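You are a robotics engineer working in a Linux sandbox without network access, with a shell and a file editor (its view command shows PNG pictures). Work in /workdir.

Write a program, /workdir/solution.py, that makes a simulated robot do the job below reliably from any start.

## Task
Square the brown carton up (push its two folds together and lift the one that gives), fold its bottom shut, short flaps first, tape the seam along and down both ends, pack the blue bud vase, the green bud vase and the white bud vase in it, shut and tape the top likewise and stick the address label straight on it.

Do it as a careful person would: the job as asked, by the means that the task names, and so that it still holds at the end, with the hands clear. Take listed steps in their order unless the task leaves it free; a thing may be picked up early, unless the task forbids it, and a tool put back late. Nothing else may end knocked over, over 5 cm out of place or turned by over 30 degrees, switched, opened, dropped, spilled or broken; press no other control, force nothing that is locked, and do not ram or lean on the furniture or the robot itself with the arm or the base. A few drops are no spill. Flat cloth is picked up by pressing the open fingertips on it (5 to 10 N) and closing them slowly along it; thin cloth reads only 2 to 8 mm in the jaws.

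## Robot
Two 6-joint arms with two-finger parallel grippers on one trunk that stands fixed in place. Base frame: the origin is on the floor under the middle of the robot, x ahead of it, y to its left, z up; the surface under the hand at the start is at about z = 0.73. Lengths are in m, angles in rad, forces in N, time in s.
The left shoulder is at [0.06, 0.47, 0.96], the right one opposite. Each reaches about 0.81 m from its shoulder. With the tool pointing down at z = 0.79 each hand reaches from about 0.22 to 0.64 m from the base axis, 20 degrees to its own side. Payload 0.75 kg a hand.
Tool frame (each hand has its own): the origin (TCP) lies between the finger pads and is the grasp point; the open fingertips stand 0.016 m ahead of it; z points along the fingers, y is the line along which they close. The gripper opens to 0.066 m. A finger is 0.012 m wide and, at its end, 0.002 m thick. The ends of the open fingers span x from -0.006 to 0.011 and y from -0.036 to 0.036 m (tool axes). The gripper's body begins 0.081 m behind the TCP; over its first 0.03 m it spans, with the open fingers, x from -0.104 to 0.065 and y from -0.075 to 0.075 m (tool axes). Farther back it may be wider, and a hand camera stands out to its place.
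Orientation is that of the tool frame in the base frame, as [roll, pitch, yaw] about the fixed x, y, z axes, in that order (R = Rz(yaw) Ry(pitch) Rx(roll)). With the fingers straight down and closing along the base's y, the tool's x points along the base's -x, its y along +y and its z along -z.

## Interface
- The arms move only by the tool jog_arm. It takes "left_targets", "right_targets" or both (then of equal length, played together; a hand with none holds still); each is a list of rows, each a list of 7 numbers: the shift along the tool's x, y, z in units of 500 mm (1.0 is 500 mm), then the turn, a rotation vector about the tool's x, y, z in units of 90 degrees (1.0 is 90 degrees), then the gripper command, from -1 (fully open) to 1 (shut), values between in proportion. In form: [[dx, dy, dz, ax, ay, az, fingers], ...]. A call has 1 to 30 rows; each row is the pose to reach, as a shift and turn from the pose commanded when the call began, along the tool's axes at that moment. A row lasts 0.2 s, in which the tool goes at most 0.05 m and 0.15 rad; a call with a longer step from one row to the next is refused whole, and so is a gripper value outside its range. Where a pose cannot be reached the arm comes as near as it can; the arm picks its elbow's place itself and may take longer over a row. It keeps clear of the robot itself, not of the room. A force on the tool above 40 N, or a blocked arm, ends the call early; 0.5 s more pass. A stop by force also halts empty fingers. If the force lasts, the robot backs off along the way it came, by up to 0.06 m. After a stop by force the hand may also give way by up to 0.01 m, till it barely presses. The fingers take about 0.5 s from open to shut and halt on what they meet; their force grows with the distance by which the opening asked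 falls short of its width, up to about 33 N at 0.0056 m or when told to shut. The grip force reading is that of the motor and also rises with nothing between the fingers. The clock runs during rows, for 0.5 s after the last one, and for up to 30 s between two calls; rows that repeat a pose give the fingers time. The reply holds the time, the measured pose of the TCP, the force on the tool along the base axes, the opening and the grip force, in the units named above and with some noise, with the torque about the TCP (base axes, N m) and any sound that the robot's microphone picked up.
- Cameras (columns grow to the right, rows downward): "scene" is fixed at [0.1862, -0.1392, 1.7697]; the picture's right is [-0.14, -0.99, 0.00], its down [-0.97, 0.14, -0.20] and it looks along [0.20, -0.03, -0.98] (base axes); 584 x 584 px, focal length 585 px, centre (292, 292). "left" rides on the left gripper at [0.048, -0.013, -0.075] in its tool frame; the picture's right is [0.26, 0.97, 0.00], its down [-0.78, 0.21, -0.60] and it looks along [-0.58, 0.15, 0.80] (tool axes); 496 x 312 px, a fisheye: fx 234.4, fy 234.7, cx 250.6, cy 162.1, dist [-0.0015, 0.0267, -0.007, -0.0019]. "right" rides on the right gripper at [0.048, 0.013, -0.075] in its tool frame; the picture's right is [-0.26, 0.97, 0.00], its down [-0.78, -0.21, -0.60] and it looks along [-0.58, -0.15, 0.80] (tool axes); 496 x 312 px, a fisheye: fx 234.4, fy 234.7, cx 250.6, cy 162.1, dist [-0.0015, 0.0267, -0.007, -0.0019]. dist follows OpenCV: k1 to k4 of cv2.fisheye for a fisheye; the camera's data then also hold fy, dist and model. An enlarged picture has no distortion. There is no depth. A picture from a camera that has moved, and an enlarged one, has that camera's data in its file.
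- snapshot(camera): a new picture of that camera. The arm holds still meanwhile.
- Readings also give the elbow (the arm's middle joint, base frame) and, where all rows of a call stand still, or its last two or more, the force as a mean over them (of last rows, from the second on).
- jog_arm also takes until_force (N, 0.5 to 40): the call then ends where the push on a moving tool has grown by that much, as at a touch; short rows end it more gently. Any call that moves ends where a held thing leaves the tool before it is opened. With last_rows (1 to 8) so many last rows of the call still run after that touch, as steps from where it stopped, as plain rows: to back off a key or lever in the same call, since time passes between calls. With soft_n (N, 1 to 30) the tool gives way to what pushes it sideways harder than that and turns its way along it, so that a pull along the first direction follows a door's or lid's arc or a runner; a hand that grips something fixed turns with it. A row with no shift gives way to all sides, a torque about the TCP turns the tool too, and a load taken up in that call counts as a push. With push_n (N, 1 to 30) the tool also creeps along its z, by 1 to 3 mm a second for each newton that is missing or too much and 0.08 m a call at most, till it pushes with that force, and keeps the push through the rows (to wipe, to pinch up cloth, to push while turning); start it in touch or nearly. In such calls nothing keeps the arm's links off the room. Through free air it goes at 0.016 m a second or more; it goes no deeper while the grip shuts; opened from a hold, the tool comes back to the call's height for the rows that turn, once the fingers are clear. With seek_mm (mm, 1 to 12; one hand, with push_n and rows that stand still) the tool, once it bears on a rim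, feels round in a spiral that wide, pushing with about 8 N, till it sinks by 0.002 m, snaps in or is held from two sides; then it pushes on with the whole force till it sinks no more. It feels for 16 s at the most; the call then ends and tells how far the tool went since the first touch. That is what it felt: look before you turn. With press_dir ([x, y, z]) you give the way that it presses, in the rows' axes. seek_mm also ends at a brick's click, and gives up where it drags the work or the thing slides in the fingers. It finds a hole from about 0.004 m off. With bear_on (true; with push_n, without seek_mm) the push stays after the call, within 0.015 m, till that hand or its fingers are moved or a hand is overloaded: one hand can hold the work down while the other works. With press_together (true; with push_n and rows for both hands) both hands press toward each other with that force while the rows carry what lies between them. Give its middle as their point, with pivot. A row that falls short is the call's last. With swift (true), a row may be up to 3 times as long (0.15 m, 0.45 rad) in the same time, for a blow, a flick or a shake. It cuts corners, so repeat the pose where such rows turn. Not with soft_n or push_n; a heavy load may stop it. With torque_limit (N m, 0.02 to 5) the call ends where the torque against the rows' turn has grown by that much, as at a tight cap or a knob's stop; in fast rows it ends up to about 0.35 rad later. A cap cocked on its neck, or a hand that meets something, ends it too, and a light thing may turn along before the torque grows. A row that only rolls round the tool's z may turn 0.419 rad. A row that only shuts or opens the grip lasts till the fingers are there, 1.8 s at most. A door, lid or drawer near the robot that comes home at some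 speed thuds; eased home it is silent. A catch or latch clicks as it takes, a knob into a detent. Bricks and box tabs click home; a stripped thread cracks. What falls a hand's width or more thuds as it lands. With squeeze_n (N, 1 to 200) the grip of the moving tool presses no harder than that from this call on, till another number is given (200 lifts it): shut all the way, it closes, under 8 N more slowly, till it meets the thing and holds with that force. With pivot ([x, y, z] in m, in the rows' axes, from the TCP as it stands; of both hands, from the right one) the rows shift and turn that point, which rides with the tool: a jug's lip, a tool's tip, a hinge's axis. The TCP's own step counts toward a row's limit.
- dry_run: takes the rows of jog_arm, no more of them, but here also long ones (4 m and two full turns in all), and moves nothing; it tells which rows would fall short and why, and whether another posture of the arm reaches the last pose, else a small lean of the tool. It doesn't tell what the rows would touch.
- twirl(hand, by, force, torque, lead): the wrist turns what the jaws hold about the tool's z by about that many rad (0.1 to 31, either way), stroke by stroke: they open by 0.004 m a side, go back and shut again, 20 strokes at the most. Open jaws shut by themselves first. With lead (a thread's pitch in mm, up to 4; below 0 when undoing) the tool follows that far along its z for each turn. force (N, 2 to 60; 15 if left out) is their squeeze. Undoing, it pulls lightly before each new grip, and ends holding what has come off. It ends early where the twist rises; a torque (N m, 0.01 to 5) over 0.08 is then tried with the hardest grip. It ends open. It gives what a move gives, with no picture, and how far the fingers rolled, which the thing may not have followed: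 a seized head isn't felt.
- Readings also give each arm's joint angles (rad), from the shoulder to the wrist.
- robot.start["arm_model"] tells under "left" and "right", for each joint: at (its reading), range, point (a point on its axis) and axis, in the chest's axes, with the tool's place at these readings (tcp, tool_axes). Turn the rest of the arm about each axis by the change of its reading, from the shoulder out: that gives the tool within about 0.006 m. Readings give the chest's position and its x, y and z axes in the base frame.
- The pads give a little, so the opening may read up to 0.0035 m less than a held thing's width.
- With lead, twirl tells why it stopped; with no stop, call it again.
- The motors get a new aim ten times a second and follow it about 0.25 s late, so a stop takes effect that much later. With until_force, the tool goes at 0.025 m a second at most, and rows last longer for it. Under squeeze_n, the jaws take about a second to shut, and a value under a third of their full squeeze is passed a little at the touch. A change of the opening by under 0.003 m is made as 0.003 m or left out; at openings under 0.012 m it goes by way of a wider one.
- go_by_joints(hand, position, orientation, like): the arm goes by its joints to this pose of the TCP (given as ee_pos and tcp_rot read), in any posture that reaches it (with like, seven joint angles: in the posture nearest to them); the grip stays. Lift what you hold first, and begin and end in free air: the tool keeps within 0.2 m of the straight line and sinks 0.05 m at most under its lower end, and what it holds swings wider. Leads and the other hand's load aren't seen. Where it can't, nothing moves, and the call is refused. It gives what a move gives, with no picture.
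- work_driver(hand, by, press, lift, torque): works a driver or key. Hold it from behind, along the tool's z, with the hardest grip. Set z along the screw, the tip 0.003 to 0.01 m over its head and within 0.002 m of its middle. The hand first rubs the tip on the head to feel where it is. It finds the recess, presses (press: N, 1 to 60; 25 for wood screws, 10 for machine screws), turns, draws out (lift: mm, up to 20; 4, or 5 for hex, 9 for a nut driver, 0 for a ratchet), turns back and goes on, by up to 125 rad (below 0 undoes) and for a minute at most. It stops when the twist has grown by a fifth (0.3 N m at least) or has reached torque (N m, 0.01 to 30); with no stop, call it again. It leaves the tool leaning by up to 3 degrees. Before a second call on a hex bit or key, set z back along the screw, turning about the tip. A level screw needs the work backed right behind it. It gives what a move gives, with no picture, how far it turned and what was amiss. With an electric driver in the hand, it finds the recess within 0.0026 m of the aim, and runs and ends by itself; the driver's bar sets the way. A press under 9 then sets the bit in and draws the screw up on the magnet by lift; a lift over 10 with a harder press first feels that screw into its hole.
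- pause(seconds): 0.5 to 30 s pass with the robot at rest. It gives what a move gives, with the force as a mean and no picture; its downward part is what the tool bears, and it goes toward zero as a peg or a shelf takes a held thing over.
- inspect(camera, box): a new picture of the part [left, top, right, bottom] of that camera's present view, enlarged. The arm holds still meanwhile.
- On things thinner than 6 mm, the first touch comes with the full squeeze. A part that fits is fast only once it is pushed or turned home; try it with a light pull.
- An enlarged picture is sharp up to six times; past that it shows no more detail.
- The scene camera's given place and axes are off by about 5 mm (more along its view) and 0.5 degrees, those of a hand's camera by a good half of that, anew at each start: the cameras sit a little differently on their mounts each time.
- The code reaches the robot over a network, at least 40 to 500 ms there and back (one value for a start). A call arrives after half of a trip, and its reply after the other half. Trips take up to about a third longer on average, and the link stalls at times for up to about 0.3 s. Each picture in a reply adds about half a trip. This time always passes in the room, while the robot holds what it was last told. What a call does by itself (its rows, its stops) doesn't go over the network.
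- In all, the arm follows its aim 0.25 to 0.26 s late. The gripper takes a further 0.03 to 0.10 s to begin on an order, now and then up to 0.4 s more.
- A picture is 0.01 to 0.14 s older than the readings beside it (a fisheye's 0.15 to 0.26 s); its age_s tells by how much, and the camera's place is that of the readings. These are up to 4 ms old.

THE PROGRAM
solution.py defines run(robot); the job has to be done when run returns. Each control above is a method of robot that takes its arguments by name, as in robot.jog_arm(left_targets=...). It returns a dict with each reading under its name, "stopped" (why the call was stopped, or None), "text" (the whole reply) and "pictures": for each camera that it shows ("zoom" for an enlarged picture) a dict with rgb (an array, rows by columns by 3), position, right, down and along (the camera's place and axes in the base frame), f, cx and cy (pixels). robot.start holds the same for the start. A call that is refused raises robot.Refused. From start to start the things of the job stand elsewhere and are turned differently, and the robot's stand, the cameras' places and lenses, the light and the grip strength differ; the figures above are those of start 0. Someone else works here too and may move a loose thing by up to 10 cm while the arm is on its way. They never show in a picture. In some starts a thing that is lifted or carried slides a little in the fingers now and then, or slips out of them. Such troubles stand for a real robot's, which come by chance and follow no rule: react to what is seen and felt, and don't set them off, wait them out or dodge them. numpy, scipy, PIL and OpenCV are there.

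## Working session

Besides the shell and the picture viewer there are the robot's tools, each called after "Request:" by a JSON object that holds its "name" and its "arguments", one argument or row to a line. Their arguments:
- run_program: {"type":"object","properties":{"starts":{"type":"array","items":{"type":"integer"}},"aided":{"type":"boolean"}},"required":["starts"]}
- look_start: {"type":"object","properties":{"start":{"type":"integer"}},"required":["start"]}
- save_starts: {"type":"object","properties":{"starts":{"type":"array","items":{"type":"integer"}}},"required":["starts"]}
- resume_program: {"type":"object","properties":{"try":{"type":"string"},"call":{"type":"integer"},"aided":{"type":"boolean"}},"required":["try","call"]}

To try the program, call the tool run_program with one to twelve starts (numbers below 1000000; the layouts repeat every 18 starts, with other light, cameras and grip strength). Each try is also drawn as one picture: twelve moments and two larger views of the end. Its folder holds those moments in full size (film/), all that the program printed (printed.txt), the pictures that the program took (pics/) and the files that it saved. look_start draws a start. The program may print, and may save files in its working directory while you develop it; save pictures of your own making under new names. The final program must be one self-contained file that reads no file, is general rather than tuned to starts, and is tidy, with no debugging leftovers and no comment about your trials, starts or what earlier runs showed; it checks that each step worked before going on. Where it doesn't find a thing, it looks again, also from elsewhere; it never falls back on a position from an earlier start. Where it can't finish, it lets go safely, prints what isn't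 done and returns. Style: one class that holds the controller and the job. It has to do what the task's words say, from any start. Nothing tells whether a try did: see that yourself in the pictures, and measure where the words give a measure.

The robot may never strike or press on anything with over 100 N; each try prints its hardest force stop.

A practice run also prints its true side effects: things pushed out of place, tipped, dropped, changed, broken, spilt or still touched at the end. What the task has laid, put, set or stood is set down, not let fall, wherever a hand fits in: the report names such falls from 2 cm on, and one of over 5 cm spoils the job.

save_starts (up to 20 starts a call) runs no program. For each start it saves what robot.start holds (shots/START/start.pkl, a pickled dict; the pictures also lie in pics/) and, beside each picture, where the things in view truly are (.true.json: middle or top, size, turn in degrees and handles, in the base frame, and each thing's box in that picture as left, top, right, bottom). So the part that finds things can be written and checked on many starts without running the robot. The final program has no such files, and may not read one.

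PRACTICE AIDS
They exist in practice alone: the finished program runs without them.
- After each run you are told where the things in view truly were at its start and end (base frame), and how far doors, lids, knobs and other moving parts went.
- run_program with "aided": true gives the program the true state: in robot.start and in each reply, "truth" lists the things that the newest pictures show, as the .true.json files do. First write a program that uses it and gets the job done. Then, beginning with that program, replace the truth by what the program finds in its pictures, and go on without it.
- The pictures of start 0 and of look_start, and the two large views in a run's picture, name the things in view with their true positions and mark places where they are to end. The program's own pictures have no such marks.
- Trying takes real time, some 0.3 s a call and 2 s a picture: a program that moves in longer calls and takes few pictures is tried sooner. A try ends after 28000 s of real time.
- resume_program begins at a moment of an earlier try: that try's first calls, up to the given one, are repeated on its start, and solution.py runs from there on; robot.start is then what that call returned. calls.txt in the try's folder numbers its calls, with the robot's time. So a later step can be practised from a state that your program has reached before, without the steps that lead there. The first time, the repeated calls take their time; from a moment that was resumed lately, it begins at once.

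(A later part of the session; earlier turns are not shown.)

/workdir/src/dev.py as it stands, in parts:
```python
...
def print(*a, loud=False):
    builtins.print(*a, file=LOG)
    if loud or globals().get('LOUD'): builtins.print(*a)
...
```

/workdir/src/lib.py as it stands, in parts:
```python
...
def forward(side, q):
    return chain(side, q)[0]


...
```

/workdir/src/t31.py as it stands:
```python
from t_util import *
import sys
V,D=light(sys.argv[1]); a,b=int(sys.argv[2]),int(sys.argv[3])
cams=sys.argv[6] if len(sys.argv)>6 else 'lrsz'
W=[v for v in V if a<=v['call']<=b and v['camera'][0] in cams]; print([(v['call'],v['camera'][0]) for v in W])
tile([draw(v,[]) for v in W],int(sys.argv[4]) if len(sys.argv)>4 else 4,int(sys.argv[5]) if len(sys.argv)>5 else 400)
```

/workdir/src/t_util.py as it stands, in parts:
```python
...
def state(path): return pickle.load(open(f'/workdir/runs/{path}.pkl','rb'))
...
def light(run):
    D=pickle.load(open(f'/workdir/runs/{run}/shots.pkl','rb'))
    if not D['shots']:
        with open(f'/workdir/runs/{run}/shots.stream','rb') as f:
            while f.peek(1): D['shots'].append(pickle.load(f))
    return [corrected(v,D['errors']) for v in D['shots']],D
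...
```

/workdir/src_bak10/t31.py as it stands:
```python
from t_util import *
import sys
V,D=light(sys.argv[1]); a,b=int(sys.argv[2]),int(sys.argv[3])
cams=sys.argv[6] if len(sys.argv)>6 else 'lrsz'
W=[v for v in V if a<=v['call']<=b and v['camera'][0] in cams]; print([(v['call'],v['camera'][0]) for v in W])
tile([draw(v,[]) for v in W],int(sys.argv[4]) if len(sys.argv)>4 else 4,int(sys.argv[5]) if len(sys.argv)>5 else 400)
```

```bash
cd /workdir/src; cat 5_moves.py
```

```text
# ---------------------------------------------------------------- the room, and hand poses for the steps

TABLE_BLOCK = (pose([0.6, 0, TABLE - 0.1]), np.array([0.45, 1.5, 0.1]))
EASEL = (pose([0.736, 0, 0.837], spin(1, 29 * DEG)), np.array([0.05, 1.5, 0.15]))
UNKNOWN = (pose([0.42, -0.2, TABLE]), np.array([0.2, 0.6, 0.1]))  # stands in for the things till they are found
WALL_GAP = 0.64  # from the flat carton to the wall on the right
# The robot's platform and the arms' feet, with the distance that it keeps from them.
BODY = [(pose([-0.03, 0, 0.7]), np.array([0.218, 0.62, 0.116])),
        (pose([0.06, 0.47, 0.87]), np.array([0.075, 0.075, 0.1])),
        (pose([0.06, -0.47, 0.87]), np.array([0.075, 0.075, 0.1]))]
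PARK = {side: postures(side, pose(SHOULDER[side] + 0.25 * toward(SIGN[side] * 1.1) + 0.04 * Z,
                                  tool(SIGN[side] * 1.1, 90)))[0] for side in SIDES}


def viewpoints(side, target, distance, pitches):
    """Easy postures in which a hand's camera has a point in the free part of its picture, from farther if need be."""
    found = []
    for stretch, drop in ((1, 0), (1.15, 7), (1.3, 15), (1.45, 22)):
        sight = MOUNT[side] + stretch * distance * unit([-0.36, -0.09 * SIGN[side], 0.93])
        for turn, pitch, roll in itertools.product(range(-60, 61, 20), pitches, range(-135, 181, 45)):
            R = tool(bearing(target - SHOULDER[side]) + turn * DEG, pitch - drop, roll)
            found += [q for q in postures(side, pose(target - R @ sight, R))[:1] if ease(q) > 0.15 and abs(q[3]) < 1.7]
        if len(found) > 30:
            break
    return np.array(found).reshape(-1, 6)


def spare(points, blocks):
    return min(block_distance(block, points).min() for block in blocks)


def leeway(side, poses, opening, blocks):
    """How much an arm has to spare along poses, among the blocks and in its joints (a radian counts as 0.1 m)."""
    qs = easiest(side, poses)
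    if qs is None:
        return -1.0
    return min(0.1 * ease(qs), room(side, qs, blocks, hand_points(side, opening)).min())


def best_of(candidates, margins):
    """The candidate whose least margin is the greatest, and that margin."""
    best = (None, -np.inf)
    for candidate in candidates:
        least = np.inf
        for margin in margins(candidate):
            least = min(least, margin)
            if least <= best[1]:
                break
        else:
            best = (candidate, least)
    return best


# Squaring. The floor frame lies on the table under the lower long wall; x runs from the left fold to the right one.

def floor_frame(place):
    skew = place[3] if len(place) > 3 else FLAT_SKEW
    return level(*(place[:2] - HALF_W * np.cos(skew) * toward(place[2])[:2]), TABLE, place[2])


def skewed(place, skew):
    """The place (x, y, yaw, skew) that a lying carton has when it is opened so far."""
    return np.array([*apply(floor_frame(place), HALF_W * np.cos(skew) * X)[:2], place[2], skew])


def backstop(roll, u, height, pitch=56):
    """The shut left hand behind the left fold."""
    return tip_at([u, 0, height], tool(0, pitch, roll), 0.002)


def backstop_way(G, roll):
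    return [G @ backstop(roll, *spot)
            for spot in ((-0.112, 0.1), (-0.115, 0), (-0.1, 0), (-0.106, 0.011, 46), (-0.125, 0.1))]


def lifter(u, height, pitch=72):
    """The open right hand with its lower fingertip at the right fold."""
    return tip_at([u, 0, height], tool(np.pi, pitch, 90), 0.002, -WIDE / 2)


def raising(degrees, pitch=72):
    """The right hand on the arc that the right fold takes as the carton opens."""
    radius = 2 * HALF_W - np.interp(degrees, [2, 20], [0, 0.001])
    height = np.interp(degrees, [2, 20], [0.005, CARD]) + radius * np.sin(degrees * DEG)
    return lifter(0.0985 + radius * np.cos(degrees * DEG), height, pitch)


def bending(degrees, gap=0.0):
    """Past square the fold would bite the finger in it, so the other finger goes on, on the upper wall."""
    spot = [0.033 + 2 * HALF_W * np.cos(degrees * DEG), 0, 2 * CARD + 2 * HALF_W * np.sin(degrees * DEG) + gap]
    return tip_at(spot, tool(np.pi, 96, 90), 0.002, WIDE / 2)


def raising_push(degrees):
    """The push on that fold: against the creases, and along the wall so that the carton neither tips nor slides off."""
    c, s = np.cos(degrees * DEG), np.sin(degrees * DEG)
    across = np.interp(degrees, [2, 25, 70, 128, 135], [0, 3, 5, 6, 8])
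    along = np.interp(degrees, [2, 6, 25, 45, 75, 88, 100, 120], [9, 16, 15, 11, 7, 22, 22, 9])
    return across * np.array([-s, 0, c]) - along * np.array([c, 0, s])


def holding(roll, degrees):
    """The left hand's pose and push while the carton opens; it leans back to keep clear of the rising wall."""
    part = np.interp(degrees, [50, 90], [0, 1])
    return (backstop(roll, -0.1015 - 0.003 * part, 0.002 + 0.009 * part, 56 - 10 * part), np.array([4, 0, -1]))


def dragging(place, height):
    """The open right hand upright on the flat carton."""
    return level(*place[:2], TABLE, place[2]) @ tip_at([0.025, 0, height], tool(np.pi / 2, 90))


def dragging_way(place, site):
    """That hand's poses and pushes. The carton turns with it only while it slides, so it also runs in small circles."""
    parts = np.linspace(0, 1, 13 + int(abs(site[2] - place[2]) / (1.3 * DEG)))[:, None]
    phase = np.arange(len(parts))[:, None] * np.pi / 4
    radius = min(0.007, 0.05 * abs(site[2] - place[2])) * np.minimum(1, np.minimum(phase, phase[::-1]) / np.pi)
    places = place + np.minimum(1.15 * parts, 1) * (site - place) + radius * (np.cos(phase) * X + np.sin(phase) * Y)
    pulls = 2.5 * unit(np.diff(places, axis=0) * [1, 1, 0])
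    return [(dragging(spot, 0.0095), pull - 6 * Z) for spot, pull in zip(places[1:], pulls)]


def pushing_way(board, turn, distance, pitch, roll):
    """The open right hand's poses to slide the board along one of its axes: down before it (three), along, and away."""
    way = toward(board[2] + turn * np.pi / 2)
    edge, R = [*board[:2], TABLE + 0.009] - way * BOARD_HALF[turn % 2], tool(bearing(way), pitch, roll)
    spots = ((-0.02, 0.07), (-0.015, 0.02), (-0.012, 0), (distance, 0), (distance - 0.01, 0.003), (-0.005, 0.09))
    return [tip_at(edge + way * along + up * Z, R, 0.007 if roll else -0.001) for along, up in spots]


def plan_push(flat, board, distance, fixed, vases):
    """The best way (turn, pitch, roll) to slide the board so far to the left, and the margin that squaring then has."""
    def margins(push):
        poses = pushing_way(board, push[0], distance, *push[1:])
        yield 0.015 - 0.0001 * abs(push[1] - 58) - 0.00001 * push[2]
        yield leeway('right', poses, WIDE, fixed)
        yield leeway('right', poses[:3], WIDE, vases)

    best = (None, -np.inf)
    for turn in range(4):
        slide = distance * toward(board[2] + turn * np.pi / 2)
        slid = [(shifted(T, slide), half) for T, half in board_blocks(board) + vases]
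        if slide[1] > 0.4 * distance and spare(apply(slid[0][0], BOARD_POINTS), fixed) > 0.005:
            push, margin = best_of(itertools.product([turn], (58, 50, 65, 72), (0, 180)), margins)
            if margin > 0.002:
                best = max(best, (push, plan_squaring(flat, fixed + slid)[1]), key=lambda pair: pair[1])
    return best


def pinching(hinge, heading, pitch, roll=-90, skew=0):
    """The right hand on a long flap that points toward it. Askew, the hand turns in its pads' plane."""
    R = tool(heading, pitch, roll)
    return tip_at(hinge - R[:, 2] * 0.022, R @ spin(1, skew * DEG), 0)


def standing_way(tube, frame, roll, skew, pitch):
    """That hand's poses to the lying carton's upper flap (four), on till the carton stands in a frame, and away."""
    hinge = apply(lying(*tube), [HALF_W * np.cos(tube[3]), HALF_W * np.sin(tube[3]) + CARD / 2, LONG_H])
    end = apply(frame, [0, -HALF_W - CARD / 2, LONG_H - 0.0005])
    heading, turned, top = tube[2] + np.pi / 2, bearing(-frame[:3, 1]), max(end[2], 0.86) + 0.073
    back = 0.05 * toward(heading)
    spots = [(hinge + offset, heading, pitch) for offset in (0.06 * Z - back, -0.008 * Z - back, -0.008 * Z, 0 * Z)]
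    spots += [([*hinge[:2], top], heading, 70), ([*end[:2], top], turned, 97), (end, turned, 95),
              (end + 0.09 * Z, turned, 85)]
    return [pinching(*spot, roll, skew) for spot in spots]


OPENING_POSES = [lifter(0.255, 0), *map(raising, (20, 45, 70, 90)), *map(bending, (90, 112, 135))]
FLAT_POINTS = grid(np.linspace(-0.165, 0.165, 12), np.linspace(-0.114, 0.114, 9), [0.006])
BOARD_POINTS = grid(*[np.linspace(-1, 1, 11)] * 2, [0]) * BOARD_HALF
LEFT_WALL = grid(np.linspace(0, 0.13, 8), np.linspace(-0.112, 0.112, 11), [0])
LEANING_POINTS = np.vstack(LEFT_WALL @ spin(1, np.arange(92, 137, 11) * DEG)) + [-0.103, 0, 0]


def squaring_margins(place, site, blocks):
    """Yields the margins (m) of dragging the flat carton from its place to a site and of squaring it there."""
    G = floor_frame(site)
    yield 0.03 - 0.01 * norm(site[:2] - place[:2]) - 0.002 * abs(site[2] - place[2])
    flat = apply(level(*site[:2], TABLE, site[2]), FLAT_POINTS)
    yield min(flat[:, 0].min() - 0.2, apply(G, [[-0.115, 0, 0], [0.25, 0, 0]])[:, 0].min() - 0.28)
    yield spare(np.vstack([flat, apply(G, LEANING_POINTS)]), blocks)
    yield max(leeway('left', backstop_way(G, roll), 0, blocks) for roll in (-90, 90))
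    yield leeway('right', [G @ T for T in OPENING_POSES], WIDE, blocks)
    hinge, heading = apply(G, [0, -LONG_H, 0.135]), site[2] + np.pi / 2
    yield leeway('right', [pinching(hinge - toward(heading) * back, heading, 30) for back in (0.05, 0)], WIDE, blocks)
    way = [spare(apply(level(*p[:2], TABLE, p[2]), FLAT_POINTS), blocks) for p in np.linspace(place, site, 6)]
    yield min(way) if min(way) < way[0] - 0.002 else np.inf


def best_site(ranges, favourite, margins):
    """The site (x, y, yaw) with the best margins, on a grid and then on a finer one round its best."""
    sites = grid(*ranges)
    site, _ = best_of(sites[np.argsort(norm((sites - favourite) * [1, 1, 0.1]))], margins)
    return best_of(site + grid(*[np.array([0, -1, 1, -2, 2]) * (values[1] - values[0]) / 3 for values in ranges]),
                   margins)


def plan_squaring(place, blocks):
    ranges = np.arange(0.34, 0.48, 0.018), np.arange(-0.36, -0.15, 0.018), np.arange(-105, -49, 9) * DEG
    return best_site(ranges, [0.39, -0.28, -1.35], lambda site: squaring_margins(place, site, blocks))


# Flaps, tape and turning over; all in the frame of the standing carton. A waypoint is a pose and a push.

NEAR, FRONT, FAR, BACK = range(4)
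STRADDLE, TWO_TIPS, TUCKING = 0.034, 0.05, 0.052  # openings
CLAMP, LIFTING_CLAMP = 7, 10  # forces
WORK_SITE = np.array([0.4, -0.19, 147 * DEG])


def on_flap(flap, degrees, radius, gap):
    """A spot over a flap's outer face, and the push there that bends the flap so far."""
    out, c, s = toward(flap * np.pi / 2), np.cos(degrees * DEG), np.sin(degrees * DEG)
    half, height, width = (HALF_W, LONG_H, 1) if flap % 2 else (HALF_L, SHORT_H, 0.45)
    face, moment = out * c + Z * s, width * np.interp(degrees, [-30, 0, 25, 90, 135], [-0.22, 0, 0.21, 0.35, 0.45])
    spot = out * (half + CARD / 2) + Z * height + (Z * c - out * s) * radius + face * (CARD / 2 + gap)
    return spot, -face * moment / radius


def spreading(side, degrees):
    """A half open hand astride a long flap, its inner finger on the flap."""
    flap, R = (BACK, tool(np.pi, 45)) if side == 'left' else (FRONT, tool(0, 70))
    spot, push = on_flap(flap, degrees, 0.047, -CARD)
    return tip_at(spot + 0.03 * X, R, y=-STRADDLE / 2), push * (degrees < 0)


def folding_short(side, degrees, gap=0.0):
    flap, R = (NEAR, tool(np.pi, 40)) if side == 'left' else (FAR, tool(0, np.interp(degrees, [0, 90], [62, 85]), 90))
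    spot, push = on_flap(flap, degrees, 0.045, gap + 0.0025)
    return tip_at(spot, R), push


def tucking(flap, x, depth, force=0, opening=TUCKING):
    """The right hand upright astride an end wall, its inner fingertip on the short flap so far from the middle."""
    middle = toward(flap * np.pi / 2) * (x + opening / 2) + [0, -0.002, SHORT_H - depth]
    return tip_at(middle, tool(0, 90, 90)), -Z * force


def folding_long(side, degrees, gap=0.0):
    flap, R = (BACK, tool(135 * DEG, 40)) if side == 'left' else (FRONT, tool(-90 * DEG, 33))
    spot, push = on_flap(flap, degrees, 0.05, gap + 0.003)
    return tip_at(spot + 0.02 * X, R), push


def holding_down(opening, roll, force, gap=0.0):
    """The left hand with a fingertip on the shut back flap; opened and rolled level, it holds the front one too."""
    return tip_at([0.02, -0.017, LONG_H + CARD / 2 + gap], tool(135 * DEG, 40, roll), 0.007, opening / 2), -Z * force


def holding_aside(y, gap=0.0, down=0, along=0):
    """The left hand with both fingertips on the back flap, lying low so that the tape gun can pass."""
    return tip_at([0.03, y, LONG_H + CARD / 2 + gap], tool(120 * DEG, 30), 0.007), along * X - down * Z


def clamping(side, y, z, gap=0.0, force=0):
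    """A shut hand on an end wall."""
    R = tool(-192 * DEG, 48) if side == 'left' else tool(-28 * DEG, 48)
    return tip_at([-SIGN[side] * (HALF_L + CARD + gap), y, z], R, -0.001), SIGN[side] * force * X


def laid(site):
    """The place of a carton that has been laid on its back wall from a site."""
    return np.array([*apply(standing(site, False), -0.032 * Y)[:2], site[2] - np.pi, np.pi / 2])


def towing_way(box, site, upright, flap, roll, skew):
    """A hand's poses to pinch an upright long flap, to draw the carton by it to a site, and away."""
    hinge = toward(flap * np.pi / 2) * (HALF_W + CARD / 2) + LONG_H * Z
    hand = pinching(hinge, flap * np.pi / 2, 90 - box[4 + flap] / DEG, roll, skew)
    way = [standing(place, upright) @ hand for place in np.linspace(box[:3], site, 6)]
    return [raised(way[0], 0.06), *way, raised(way[-1], 0.06)]


GUN_GRASP, GUN_OPENING = pose([-0.185, 0.0335, -0.009], tool(0, 51, 180)), 0.053
GUN_POINTS = np.vstack([drum(GUN_HUB, (0.055, -0.028), (0.055, 0.028))[::2],
                        grid((0.012, -0.03), (-0.012, 0.03), (-0.028, 0.028)),
                        grid((-0.2, -0.25, -0.3), (0.022, 0.045), (-0.015, 0.015))])
# Where the roller's axis is when it touches an end wall or the top.
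ROLLER_OUT, ROLLER_UP = HALF_L + CARD + 0.012, CARD / 2 + 0.012
# The heights at which to try sticking the tape on an end wall: for its end, and just under the edge.
LEG_STARTS, LEG_TOPS = (-0.039, -0.038, -0.037, -0.033, -0.028, -0.024), (-0.012, -0.012, -0.015, -0.009, -0.012)
LEG_MIDDLE, LEG_ENDS = -0.03, (-0.042, -0.04, -0.042, -0.04, -0.036, -0.03)


def gun_at(x, height, degrees, y=0.0):
    """The upright gun, its roller so high above the long hinges and its handle so far above the way ahead."""
    nose = -np.cos(degrees * DEG) * X - np.sin(degrees * DEG) * Z
    return pose([x, y, LONG_H + height], np.column_stack([nose, np.cross(Y, nose), Y]))


def far_elbow(frame, degrees, grasp=GUN_GRASP):
    """How far the elbow is bent with the gun at the far wall. A nearly stretched arm misreads forces."""
    return max((q[2] for q in postures('right', frame @ gun_at(-0.14, LEG_TOPS[0], degrees) @ grasp)), default=0.0)


TAPE_WAY = [gun_at(-0.135, 0.05, 100, 0.06), gun_at(-0.14, LEG_ENDS[0], 114), gun_at(-0.1, 0.014, 85),
            gun_at(-0.04, 0.014, 85), gun_at(0.02, 0.014, 83), gun_at(0.06, 0.014, 70), gun_at(0.1, 0.014, 55),
            gun_at(0.14, LEG_ENDS[0], 28)]
CARTON_ROOM = np.vstack([grid(np.linspace(-0.105, 0.105, 9), (-half, half), [height - LONG_H])
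                         for half, height in ((0.086, 0.004), (0.088, 0.04), (0.1, 0.075))])
WORK_POSES = {'left': [[spreading('left', 18), spreading('left', -28)],
                       [folding_short('left', 0, 0.03), folding_short('left', 95)],
                       [folding_long('left', -10, 0.02), folding_long('left', 90), holding_down(TWO_TIPS, 0, 0),
                        holding_aside(-0.028)],
                       [clamping('left', 0, 0.08, 0.03), clamping('left', 0, 0.02, 0.025), clamping('left', 0, 0.02)]],
              'right': [[folding_short('right', 0, 0.03), tucking(FAR, 0.07, -0.05), tucking(NEAR, 0.07, 0.035)],
                        [folding_long('right', -10, 0.02), folding_long('right', 90)],
                        [clamping('right', 0, 0.08, 0.03), clamping('right', 0, 0.02, 0.025),
                         clamping('right', 0, 0.02)]]}


def work_margins(site, blocks, edge):
    """Yields the margins (m) of the work on the standing carton at a site, with the table's edge at x = edge."""
    frames = [standing(site, upright) for upright in (True, False)]
    yield 0.03 - 0.03 * norm(site[:2] - WORK_SITE[:2]) - 0.005 * abs(site[2] - WORK_SITE[2])
    yield apply(frames[0], [HALF_L, HALF_W, 0])[0] - edge + 0.03
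    yield 0.07 * (far_elbow(frames[1], 120) - 0.84)
    yield spare(apply(frames[0], CARTON_ROOM), blocks)
    for side in SIDES:
        for k, way in enumerate(WORK_POSES[side], 1):
            for frame in frames[:1] if k == len(WORK_POSES[side]) else frames:
                yield leeway(side, carry(frame, way), STRADDLE, blocks)


def plan_work(blocks, edge):
    ranges = np.arange(0.37, 0.45, 0.015), np.arange(-0.26, -0.15, 0.015), np.arange(130, 165, 6) * DEG
    return best_site(ranges, WORK_SITE, lambda site: work_margins(site, blocks, edge))


# Vases. A vase's frame lies in its foot, x toward the heading of the hand that holds it.

NECK_OPENING = 0.046
VASE_POINTS = drum(0 * Z, (VASE_RADIUS, 0), (VASE_RADIUS, 0.03))[::2]
# Where the vases go: close round the middle, so that the short flaps can be bent down past them. With each: the hand's
# heading and pitches, for its camera to stay inside the flaps, and the side from which the vase is slid into place.
SLOTS = [((-0.021, 0.034), 90, (80, 72, 64), (0.004, -0.007)), ((-0.021, -0.034), -90, (80, 72, 64), (0.004, 0.004)),
         ((0.024, 0.002), -90, (89,), (0.014, 0))]


def on_neck(pitch, back=0.0):
    R = tool(0, pitch)
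    return pose(0.0635 * Z - R @ [0.002, 0, 0.008 + back], R)


def vase_frame(foot, heading):
    return level(*foot, heading)


def best_hold(side, foot, pitches, blocks):
    """The heading and pitch with which a hand best takes or leaves a vase, and the margin that it has."""
    def margins(hold):
        yield 0.03 - 0.004 * abs(wrap(hold[0] - ahead)) - 0.0004 * (pitches[0] - hold[1])
        way = [on_neck(hold[1], 0.06), on_neck(hold[1]), raised(on_neck(hold[1]), 0.035)]
        yield leeway(side, carry(vase_frame(foot, hold[0]), way), NECK_OPENING, blocks)

    ahead = bearing(foot - SHOULDER[side])
    return best_of([(ahead + turn * DEG, pitch) for pitch in pitches for turn in (0, 20, -20, 45, -45, 80, -80)],
                   margins)


def packing_way(slot, skew):
    """The vase's frames in the carton's frame, from above the flaps down into its slot."""
    (x, y), heading, _, (dx, dy) = slot
    floor, turn = CARD - LONG_H, spin(2, (heading + skew) * DEG)
    lean = -np.sign(x) * np.interp(abs(x + dx), [0.02, 0.04], [4, 10]) * DEG
    return [pose([x + dx, y + dy, floor + up], spin(1, lean) @ turn) for up in (0.185, 0.105, 0.05, 0.009)] + [
        pose([x, y, floor + 0.0015], spin(1, -np.sign(x) * 4 * DEG) @ turn)]


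def plan_relay(pitch, pitches, board, edge, blocks):
    """A free spot on the board or the table where the left hand can set a vase down for the right one."""
    def margins(spot):
        yield 0.03 - 0.02 * abs(spot[0] - 0.36) - 0.02 * abs(spot[1])
        inside = -block_distance((board[0], BOARD_HALF + Z), spot)
        yield (inside - 0.012) if inside > 0 else min(-inside - 0.02, spot[0] - edge - 0.02)
        yield spare(spot + 0.02 * Z + VASE_POINTS, blocks) - 0.005
        yield best_hold('right', spot, pitches, blocks)[1]
        yield best_hold('left', spot, (pitch,), blocks)[1]

    spots = grid(np.arange(0.3, 0.48, 0.015), np.arange(-0.12, 0.1, 0.015), [TABLE])
    spots[block_distance(board, spots + 0.005 * Z) < 0, 2] = BOARD_TOP
    return best_of(spots[np.argsort(norm(spots[:, :2] - [0.36, 0]))], margins)


# The label. Its frame lies in its middle, x toward the end that the left hand does not hold.

LABEL_PLACE = level(0, -0.032, LONG_H + CARD / 2, np.pi)
LABEL_OPENING = 0.022


def on_label(skew, pitch, lean, back=0.0, up=0.0):
    """The left hand on one end of the label, which leans on the other. Askew, the hand turns in its pads' plane."""
    tip = spin(1, lean * DEG) @ (-0.068 * X) + spin(1, pitch * DEG) @ (-0.022 * X) + [LABEL_HALF[0] - back, 0, up]
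    return tip_at(tip, tool(0, pitch, -90) @ spin(1, skew * DEG))


def peeling_way(skew):
    return [on_label(skew, 28, *spot)
            for spot in ((0, 0.042, -0.007), (0, 0.002, -0.007), (0,), (20,), (35,), (35, 0.01, 0.03))]


def sticking_way(skew, pitch):
    return [on_label(skew, pitch, *spot)
            for spot in ((pitch + 7, 0, 0.03), (pitch + 7,), (25,), (12,), (0,), (0, 0.03, 0.014))]


def pressing(x, y, gap=0.0, force=0):
    """The shut right hand on the label."""
    return tip_at([x, y, gap], tool(150 * DEG, 66), -0.001), -Z * force
```

```bash
cd /workdir/src; cat > t62.py <<'EOF'
from t_util import *
V,D=light('136_start4062')
L=D['log']
print(len(L))
idx=[i for i,e in enumerate(L) if e[6]>0 and e[6]<0.2]
print(idx)
for e in L[idx[-1]-12: idx[-1]+4]:
    side,how,q,order,force,tag,mass=e
    T=forward(side,q)
    print(side,how,np.round(T[:3,3],3),np.round(T[:3,2],2),np.round(q,2),force,tag,mass)
d=state('136_start4062/m9')
print(d['vases'],d['edge'],d['board'],d['box'])
EOF
python3 t62.py; cat dev.py | sed -n 1,144p
```

```text
542
[419, 420, 421, 422, 423, 449]
right joints [ 0.227 -0.238  1.   ] [ 0.51 -0.21 -0.84] [ 1.34 -0.2   2.11 -0.59  1.37  0.23] [ -1.4  -10.1   -2.9    0.11   0.07   0.06] packing the green vase 0.0
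right joints [ 0.173 -0.247  1.   ] [ 0. -0. -1.] [ 1.1  -0.34  2.12 -0.    1.36  0.  ] [ 4.   10.4   4.   -0.14 -0.01 -0.03] packing the green vase 0.0
left joints [0.173 0.249 0.999] [-0.  0. -1.] [ 1.1  -0.34  2.12  0.    1.36 -0.  ] [ 2.7  -8.2   0.4  -0.16 -0.12  0.  ] packing the green vase 0.0
right joints [ 0.173 -0.247  1.   ] [ 0.    0.01 -1.  ] [ 1.1  -0.34  2.12  0.    1.35 -0.  ] [ 4.2  10.4   3.5  -0.33  0.09 -0.01] packing the green vase 0.0
left joints [0.246 0.15  0.934] [ 0.19 -0.19 -0.96] [ 1.09 -0.03  2.07 -0.11  0.84 -0.24] [-6.4   9.4  -0.5   0.18  0.15  0.06] packing the green vase 0.0
left joints [0.174 0.247 1.   ] [ 0.01 -0.   -1.  ] [ 1.1  -0.34  2.12 -0.    1.36  0.  ] [ 6.3  -9.3   1.2  -0.2  -0.22 -0.04] packing the green vase 0.0
right joints [ 0.174 -0.248  0.999] [ 0.  0. -1.] [ 1.1  -0.34  2.13  0.    1.35 -0.  ] [ 3.5   7.3   2.   -0.24  0.05  0.03] packing the green vase 0.0
right jog [ 0.174 -0.248  0.999] [ 0.  0. -1.] [ 1.1  -0.34  2.13  0.    1.35 -0.  ] [ 3.8   6.5   0.7   0.01  0.05 -0.03] packing the green vase 0.0
right joints [0.357 0.064 0.868] [ 0.18  0.23 -0.95] [ 1.08  0.82  0.97 -0.06  1.06 -0.06] [-11.   -20.4   -0.4   -0.14   0.17  -0.03] packing the green vase 0.0
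right jog [0.363 0.074 0.835] [ 0.19  0.23 -0.95] [ 1.08  0.91  0.9  -0.06  1.03 -0.06] [-11.3  -21.9    1.8   -0.26   0.18  -0.03] packing the green vase 0.0
right jog [0.367 0.083 0.811] [ 0.19  0.23 -0.95] [ 1.08  0.98  0.84 -0.06  1.02 -0.06] [ -9.7  -17.5    3.2   -0.26   0.17  -0.04] packing the green vase 0.0
right jog [0.369 0.085 0.813] [ 0.19  0.24 -0.95] [ 1.08  0.99  0.82 -0.06  1.02 -0.06] [ -7.1  -11.9    3.6    0.16  -0.06   0.04] packing the green vase 0.0
right jog [0.369 0.084 0.846] [ 0.18  0.24 -0.95] [ 1.08  0.95  0.78 -0.06  1.11 -0.07] [-1.2  -1.4  -9.6   0.2  -0.21  0.01] packing the green vase 0.1
left joints [0.171 0.25  0.999] [-0.    0.01 -1.  ] [ 1.1  -0.34  2.13 -0.    1.36  0.01] [-0.3  -0.1  -4.4  -0.21 -0.23  0.02] packing the green vase 0.0
right joints [ 0.427 -0.072  0.997] [ 0.28  0.26 -0.92] [ 0.84  0.38  1.31 -0.04  1.06 -0.23] [10.1  12.7   1.6  -0.09  0.08  0.02] packing the green vase 0.0
left joints [0.171 0.25  0.999] [-0.    0.01 -1.  ] [ 1.1  -0.34  2.13  0.    1.36  0.01] [ 0.3  -0.8  -2.9  -0.21 -0.15  0.03] trouble 0.0
{'green': array([0.368, 0.082, 0.742]), 'white': array([0.283, 0.04 , 0.742])} 0.21479727461821044 [0.327 0.041 1.429] [ 0.388 -0.22   2.475  1.583  0.025 -0.221  0.022 -0.154]


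# ================================================================ development only
import pickle, time, traceback, builtins
LOG = open('log.txt', 'w', buffering=1)
def print(*a, loud=False):
    builtins.print(*a, file=LOG)
    if loud or globals().get('LOUD'): builtins.print(*a)
np.set_printoptions(precision=3, suppress=True, linewidth=200)


def true_box(things):
    A, B = [], []
    side = {'left': (-0.10175, 0, 0.0445), 'right': (0.10175, 0, 0.0445), 'front': (0, 0.06675, 0.048), 'back': (0, -0.06675, 0.048)}
    for t in things:
        w = t['name'].split()
        if w[:2] != ['brown', 'carton'] or w[-1] == 'inside': continue
        x, y, h = side['front' if len(w) == 2 else w[2]]
        if w[-1] == 'flap': A.append([x, y, h if w[3] == 'top' else -h]); B.append(t['pivot'])
        else: A.append([x, y, 0]); B.append(t['centre'])
    if len(A) < 3: return None
    A, B = np.array(A), np.array(B); R = Rotation.align_vectors(B - B.mean(0), A - A.mean(0))[0].as_matrix()
    return pose(B.mean(0) - R @ A.mean(0), R)


def true_gun(things, guess):
    g = [t for t in things if t['name'] == 'red tape gun']
    if not g: return None
    g = g[0]
    def T(v): return pose(guess[:3, 3] + v[:3], Rotation.from_rotvec(v[3:]).as_matrix() @ guess[:3, :3])
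    def f(v):
        G = T(v); x = G[:3, 0]
        r = [G[:3] @ [-0.1415, 0.051, 0, 1] - g['centre'], G[:3] @ [-0.2345, 0.0335, 0, 1] - g['handles'][0], [0.1 * (np.arccos(G[2, 2]) - g['tilt'] * DEG)], 0.002 * v[3:], [0.1 * (x[1] * np.cos(g['yaw'] * DEG) - x[0] * np.sin(g['yaw'] * DEG))]]
        r.append([0.5 * (np.abs(G[2, :3]) @ [0.307, 0.125, 0.058] - g['foot_top_z'][1] + g['foot_top_z'][0])])
        return np.concatenate(r)
    return T(min((least_squares(f, np.r_[0, 0, 0, guess[:3, 1] * a]) for a in (0.01, 0.3, -0.3)), key=lambda r: r.cost).x)


class Spy:
    """Passes calls on to the robot and keeps the last reply, the truth and the time."""
    def __init__(self, robot):
        self.inner, self.start, self.Refused = robot, robot.start, robot.Refused
        self.things, self.known, self.time, self.calls, self.last = [], {}, 0, 0, robot.start
    def __getattr__(self, name):
        def call(**k):
            try: r = getattr(self.inner, name)(**k)
            except self.Refused as e:
                print('   refused', name, str(e)[:120]); raise
            self.calls += 1; self.time = r.get('time', self.time)
            if 'left_ee_pos' in r: self.last = r
            if r.get('truth'):
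                self.things = r['truth']
                for t in r['truth']: self.known[t['name']] = t
            extra = [l[:150] for l in r['text'].split('\n') if l and ('reach' in l or not l.startswith(('left', 'right', 'time', 'chest', 'stops so far', 'heard: rip')))]
            if extra and name in ('jog_arm', 'go_by_joints'): print('   >>', self.calls, extra)
            return r
        return call


class Dev(Packer):
    def __init__(self, robot, state=None):
        self.shots = []; self.tag = ''; self.log = []
        super().__init__(Spy(robot))
        if state:
            d = pickle.load(open('/workdir/runs/' + state + '.pkl', 'rb')); self.robot.calls = d.pop('calls'); self.robot.known = d.pop('known')
            d['order'] = {s: Order(*o) for s, o in d['order'].items()}
            d['load'] = {s: Load(*o) for s, o in d['load'].items()}
            self.__dict__.update(d); self.stands = d.get('stands', self.box is not None)
            if self.leads['left'][1, 1] > 0.011: self.leads = {side: np.zeros((2, 6)) for side in SIDES}
            if 'STOOD' in globals(): self.__dict__.update(STOOD)
    def developed(self, picture, camera):
        v = super().developed(picture, camera)
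        with open('shots.stream', 'ab') as f: pickle.dump(dict({k: x for k, x in v.items() if k != 'maps'}, call=self.robot.calls, truth=self.robot.things, tag=self.tag, errors=self.errors.copy(), white=np.median(self.whites[camera], axis=0) if self.whites[camera] else np.ones(3), qs=dict(self.q)), f)
        return v
    def play(self, orders, *a, **k):
        super().play(orders, *a, **k); self.jot(orders, 'jog')
    def send_by_joints(self, side, order):
        r = super().send_by_joints(side, order); self.jot([side], 'joints'); return r
    def jot(self, sides, how):
        r = self.robot.last
        self.log += [(s, how, self.q[s].copy(), tuple(self.order[s]), np.r_[r[s + '_force'], r[s + '_wrist_torque']], self.tag, self.load[s].mass) for s in sides]
    def mark(self, name):
        self.wait(0.5)
        d = {k: v for k, v in self.__dict__.items() if k not in ('robot', 'shots', 'sightings', 'log') and not callable(v)}
        d['order'] = {s: tuple(o) for s, o in self.order.items()}; d['load'] = {s: tuple(o) for s, o in self.load.items()}; d['calls'] = self.robot.calls; d['known'] = self.robot.known
        d['sightings'] = [({k: x for k, x in v.items() if k not in ('maps', 'rgb')}, k, e) for v, k, e in self.sightings]
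        pickle.dump(d, open(name + '.pkl', 'wb')); print('MARK', name, 'call', self.robot.calls, 't', self.robot.time)
    def note(self, *what): print('  ', *what)
    def attempt(self, name, step):
        self.tag = name; self.count = getattr(self, 'count', -1) + 1; self.mark('m%d' % self.count); print('STEP', self.count, name)
        try: return super().attempt(name, step)
        finally:
            self.see('after'); self.vrep()
            if self.box is not None and 'label' in name: self.lab('label')
    def recover(self):
        print('TROUBLE', self.count, 'call', self.robot.calls, traceback.format_exc().strip().split('\n')[-1][-90:], loud=True); print(traceback.format_exc()[-900:]); self.rep(); self.see('trouble', half=0.4)
        print('  things', [(t['name'], t['centre'], t.get('tilt')) for t in self.robot.things if 'carton' not in t['name']])
        try: return super().recover()
        except Exception: print('IN RECOVER', traceback.format_exc()[-500:]); raise
    def save(self):
        pickle.dump(dict(shots=self.shots, errors=self.errors, known=self.robot.known, log=self.log), open('shots.pkl', 'wb'))
    def flaps(self):
        return ' '.join(''.join(w[0] for w in t['name'].split()[2:]) + '=%.1f' % t['now'] for t in sorted(self.robot.things, key=lambda t: t['name']) if 'now' in t)
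    def grasp_from_truth(self):
        G0 = self.at('right') @ inverse(self.grasp); G = true_gun(self.robot.things, G0); B = true_box(self.robot.things)
        if G is None or B is None: return print('   gun unseen')
        G = shifted(G, standing(self.box, self.upright)[:3, 3] - B[:3, 3]) if not hasattr(self, 'gauge') else shifted(G, self.gauge)
        D = inverse(G0) @ G
        print('    gun slip', np.round(rotation_vector(D[:3, :3]) / DEG, 1), np.round(D[:3, 3] * 1000), 'roller', apply(inverse(standing(self.box, self.upright)), G[:3, 3]) - LONG_H * Z, self.opening['right'], len(self.heard), self.heard[-1:])
        return G
    def lab(self, tag):
        self.zoom(standing(self.box, True)[:3, 3] + 0.05 * Z, 0.12); B = true_box(self.robot.things)
        for t in self.robot.things:
            if t['name'] == 'address label' and B is not None:
                B = B @ pose(0 * Z, spin(2, np.pi * (B[:3, 0] @ toward(self.box[2]) < 0)))
                print('   ', tag, np.round(1000 * (apply(inverse(B), t['centre']) - (LONG_H + CARD / 2) * Z), 1), 'yaw %.1f' % ((t['yaw'] - bearing(B[:3, 0]) / DEG) % 180 - 90), t['tilt'], t['foot_top_z'], 'box', B[:2, 3], round(bearing(B[:3, 0]) / DEG, 1))
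    def vrep(self):
        B = true_box(self.robot.things)
        if B is not None and self.box is not None:
            if B[2, 2] < 0: return
            B = B @ pose(0 * Z, spin(2, np.pi * (B[:3, 0] @ toward(self.box[2]) < 0)))
            print('    vases', *[(np.round(1000 * (apply(inverse(B), t['centre']) + (LONG_H - CARD / 2 - 0.035) * Z)).astype(int).tolist(), t['tilt']) for t in self.robot.things if t['name'] == 'bud vase'])
    def legs(self, views, frame, side):
        for view in views:
            v = self.true(view)[0]; d = np.arange(0.004, 0.06, 0.002); spots = grid([-SIGN[side] * (HALF_L + CARD)], [0], LONG_H - d)
            middle, *sides = (np.mean([np.log(colours_at(v, apply(frame, spots + (y + e) * Y))) @ [1, -1, 0] for e in np.linspace(-0.006, 0.006, 7)], axis=0) for y in (0.005, -0.04, 0.04))
            print('    leg', side, ''.join('#' if c > 0.035 else '.' for c in middle - np.maximum(*sides)), '(4mm + 2mm each)')
            yield view
    def rep(self, tag=''):
        r = self.robot.last
        print(' ', tag, *[f"{s[0]} {tip_of(self.at(s))} e{np.round((self.at(s) - self.goal(s))[:3, 3] * 1000).astype(int)} F{np.round(r[s + '_force']).astype(int)}" for s in SIDES])
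    def see(self, tag='', at=(0.39, -0.2, 0.82), half=0.22):
        self.tag = tag; self.zoom(np.array(at), half); B = true_box(self.robot.things)
        print(f' [{self.robot.time:.0f}] {tag}:', self.flaps(), '' if B is None else f'box {B[:3, 3]} yaw {bearing(B[:3, 0]) / DEG:.1f} z {B[:3, 2].round(2)}')
        return B


def run(robot):
    job = Dev(robot, globals().get('STATE'))
    t0 = time.time()
    try: experiment(job)
    except Exception: print(traceback.format_exc()[-600:], loud=True)
    finally: job.save(); print('end', job.robot.time, 'calls', job.robot.calls, 'real %.0f' % (time.time() - t0), 'step', getattr(job, 'count', None), 'MB', __import__('resource').getrusage(0).ru_maxrss // 1024, loud=True)
```

View /workdir/runs/136_start4062/film.png

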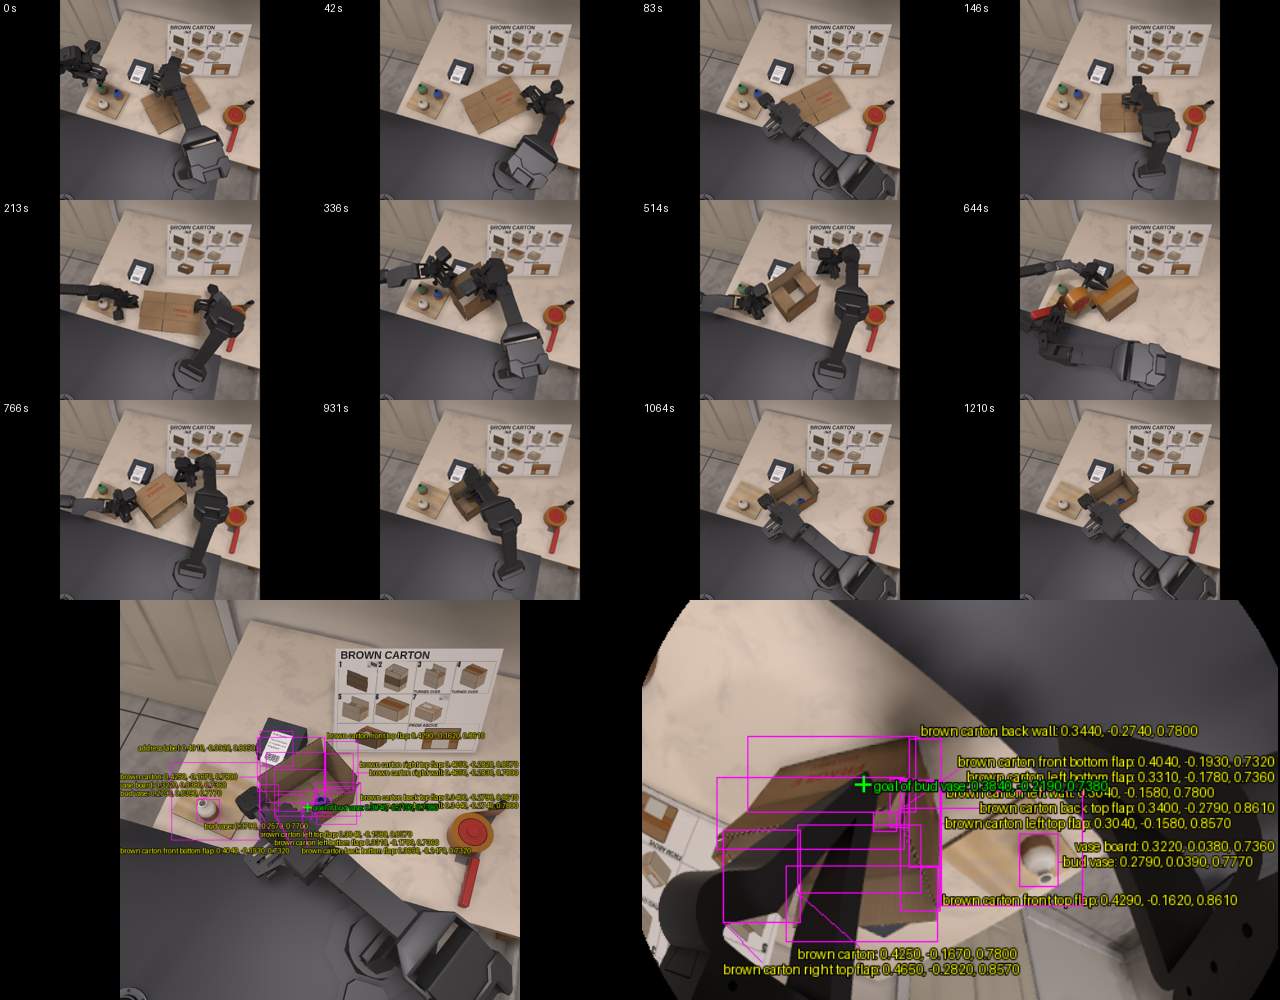

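```bash
cd /workdir/src; cat 2_models.py; cat ../runs/136_start4062/printed.txt | head; python3 t31.py 136_start4062 640 680 3 560
```

```text
# ---------------------------------------------------------------- shapes of the things, each a list of convex solids

CUBE = grid((0, 1), (0, 1), (0, 1))
RING = np.array([toward(angle) for angle in np.arange(20) * np.pi / 10])
VASE_RADIUS, BOARD_TOP, LABEL_Z = 0.0265, TABLE + 0.012, TABLE + 0.075
LABEL_HALF = np.array([0.051, 0.03, 0.0001])
BOARD_HALF, FEEDER_HALF = np.array([0.095, 0.085, 0.006]), np.array([0.06, 0.06, 0.0375])
GUN_Z = TABLE + 0.029
GUN_HUB, GUN_HANDLE = np.array([-0.106, 0.06, 0.0]), np.array([-0.227, 0.033, 0.0])


def brick(centre, half):
    return np.asarray(centre) + (2 * CUBE - 1) * half


def drum(centre, *rings):
    """A round solid through the rings (radius, height)."""
    return np.vstack([centre + RING * radius + Z * height for radius, height in rings])


def placed(T, solids):
    return [apply(T, solid) for solid in solids]


def carton(skew, upper, lower):
    """Walls and flaps in the carton's frame; the flaps' angles, inward, go near, front, far, back."""
    u, v = X * HALF_L, toward(skew) * HALF_W
    corners, solids = [u - v, u + v, v - u, -u - v, u - v], []
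    for k in range(4):
        start, edge, height = corners[k], corners[k + 1] - corners[k], LONG_H if k % 2 else SHORT_H
        along = edge / np.hypot(edge[0], edge[1])
        out = np.array([along[1], -along[0], 0])
        solids.append(start - Z * height + CUBE @ [edge, 2 * height * Z, out * CARD])
        for up, angle in ((Z, upper[k]), (-Z, lower[k])):
            reach, face = up * np.cos(angle) - out * np.sin(angle), out * np.cos(angle) + up * np.sin(angle)
            hinge = start + along * 0.004 + (out - face) * CARD / 2 + up * height
            solids.append(hinge + CUBE @ [edge - along * 0.008, reach * FLAP, face * CARD])
    return solids


def lying(x, y, yaw, skew):
    """Frame of a carton that lies on a long wall; its upper flaps are those toward the robot."""
    return pose([x, y, TABLE + CARD + HALF_W * np.sin(skew)], spin(2, yaw) @ spin(0, np.pi / 2))


FLAT_CARTON = carton(FLAT_SKEW, np.zeros(4), np.zeros(4))


def flat_shape(p):
    return placed(lying(*p, FLAT_SKEW), FLAT_CARTON)


def tube_shape(p, shut):
    return placed(lying(*p), carton(p[3], np.zeros(4), np.full(4, np.pi / 2 * shut)))


def standing(p, upright):
    """Frame of a carton (x, y, yaw) that stands on its shut bottom, or else on the edges of its open top flaps."""
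    return level(p[0], p[1], TABLE + LONG_H + (CARD / 2 if upright else FLAP), p[2])


def box_shape(p, upright):
    """A standing carton: x, y, yaw, skew and the angles of its four upper flaps."""
    return placed(standing(p, upright), carton(p[3], p[4:8], np.full(4, np.pi / 2 * upright)))


def board_shape(p):
    return placed(level(p[0], p[1], TABLE + BOARD_HALF[2], p[2]), [brick(0 * Z, BOARD_HALF)])


def feeder_shape(p):
    return placed(level(p[0], p[1], (TABLE + LABEL_Z) / 2, p[2]), [brick(0 * Z, FEEDER_HALF)])


def label_shape(p, height=LABEL_Z):
    return placed(level(p[0], p[1], height, p[2]), [brick(0 * Z, LABEL_HALF)])


def held_label_shape(p):
    """The free part of a label that the hand holds: place and yaw of its far end, its lean and that end's height."""
    return placed(level(p[0], p[1], p[4], p[2]) @ pose(0 * Z, spin(1, p[3])),
                  [brick(-0.034 * X, LABEL_HALF * [2 / 3, 1, 1])])


# The red parts of the tape gun. Its frame lies in the roller, x toward the nose, z out of the hub.
GUN_RED = [drum(GUN_HUB, (0.037, 0.0235), (0.037, 0.0245)),
           np.vstack([GUN_HANDLE + octant * ([0.0575, 0.0035, 0.009] + 0.007 * unit(CUBE[1:7]))
                      for octant in 2 * CUBE - 1])]


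def gun_shape(p):
    return placed(level(p[0], p[1], GUN_Z, p[2]), GUN_RED)


GLAZE = [drum(0 * Z, (0.0215, 0.025), (0.0232, 0.032), (0.0208, 0.042), (0.0143, 0.051), (0.008, 0.056)),
         drum(0 * Z, (0.0088, 0.056), (0.0088, 0.064)), drum(0 * Z, (0.0112, 0.0685), (0.0112, 0.07))]


def vase_shape(foot, colour):
    """The glazed part of a vase, above its brown sleeve. The darker the glaze, the more edge is lost in gloss."""
    swell = {'blue': 1.0, 'green': 1.035, 'white': 1.095}[colour]
    return [solid * [swell, swell, 1] + foot for solid in GLAZE]


def vase_blocks(foot):
    return [(pose(foot + 0.022 * Z), (VASE_RADIUS, 0.022)), (pose(foot + 0.055 * Z), (0.014, 0.015))]


def board_blocks(p):
    return [(level(p[0], p[1], TABLE + BOARD_HALF[2], p[2]), BOARD_HALF)]


def feeder_blocks(p):
    frame = level(p[0], p[1], LABEL_Z, p[2])
    return [(frame @ pose([0.032, 0, -FEEDER_HALF[2]]), FEEDER_HALF),
            (frame @ pose(-0.009 * Z), LABEL_HALF + 0.009 * Z)]


def gun_blocks(p):
    frame = level(p[0], p[1], GUN_Z, p[2])
    return [(frame @ pose(GUN_HUB), (0.056, 0.03)), (frame @ pose([-0.22, 0.03, 0]), (0.075, 0.018, 0.03)),
            (frame @ pose([-0.03, 0.01, 0]), (0.045, 0.028, 0.03))]


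def carton_blocks(solids, frame):
    """A block round the carton's solids, along the axes of a frame."""
    corners = apply(inverse(frame), np.vstack(solids))
    return [(frame @ pose((corners.min(axis=0) + corners.max(axis=0)) / 2), np.ptp(corners, axis=0) / 2)]


TROUBLE 9 call 672 <run_path>.Trouble: the right hand has lost its hold
TROUBLE 9 call 729 <run_path>.Trouble: a vase was not found
TROUBLE 9 call 786 <run_path>.Trouble: a vase was not found
TROUBLE 9 call 843 <run_path>.Trouble: a vase was not found
end 1209.9 calls 848 real 678 step 9 MB 233
[(642, 's'), (645, 'l'), (649, 'r'), (653, 's'), (656, 'l'), (662, 'r'), (665, 'r'), (673, 's'), (678, 's')]
```

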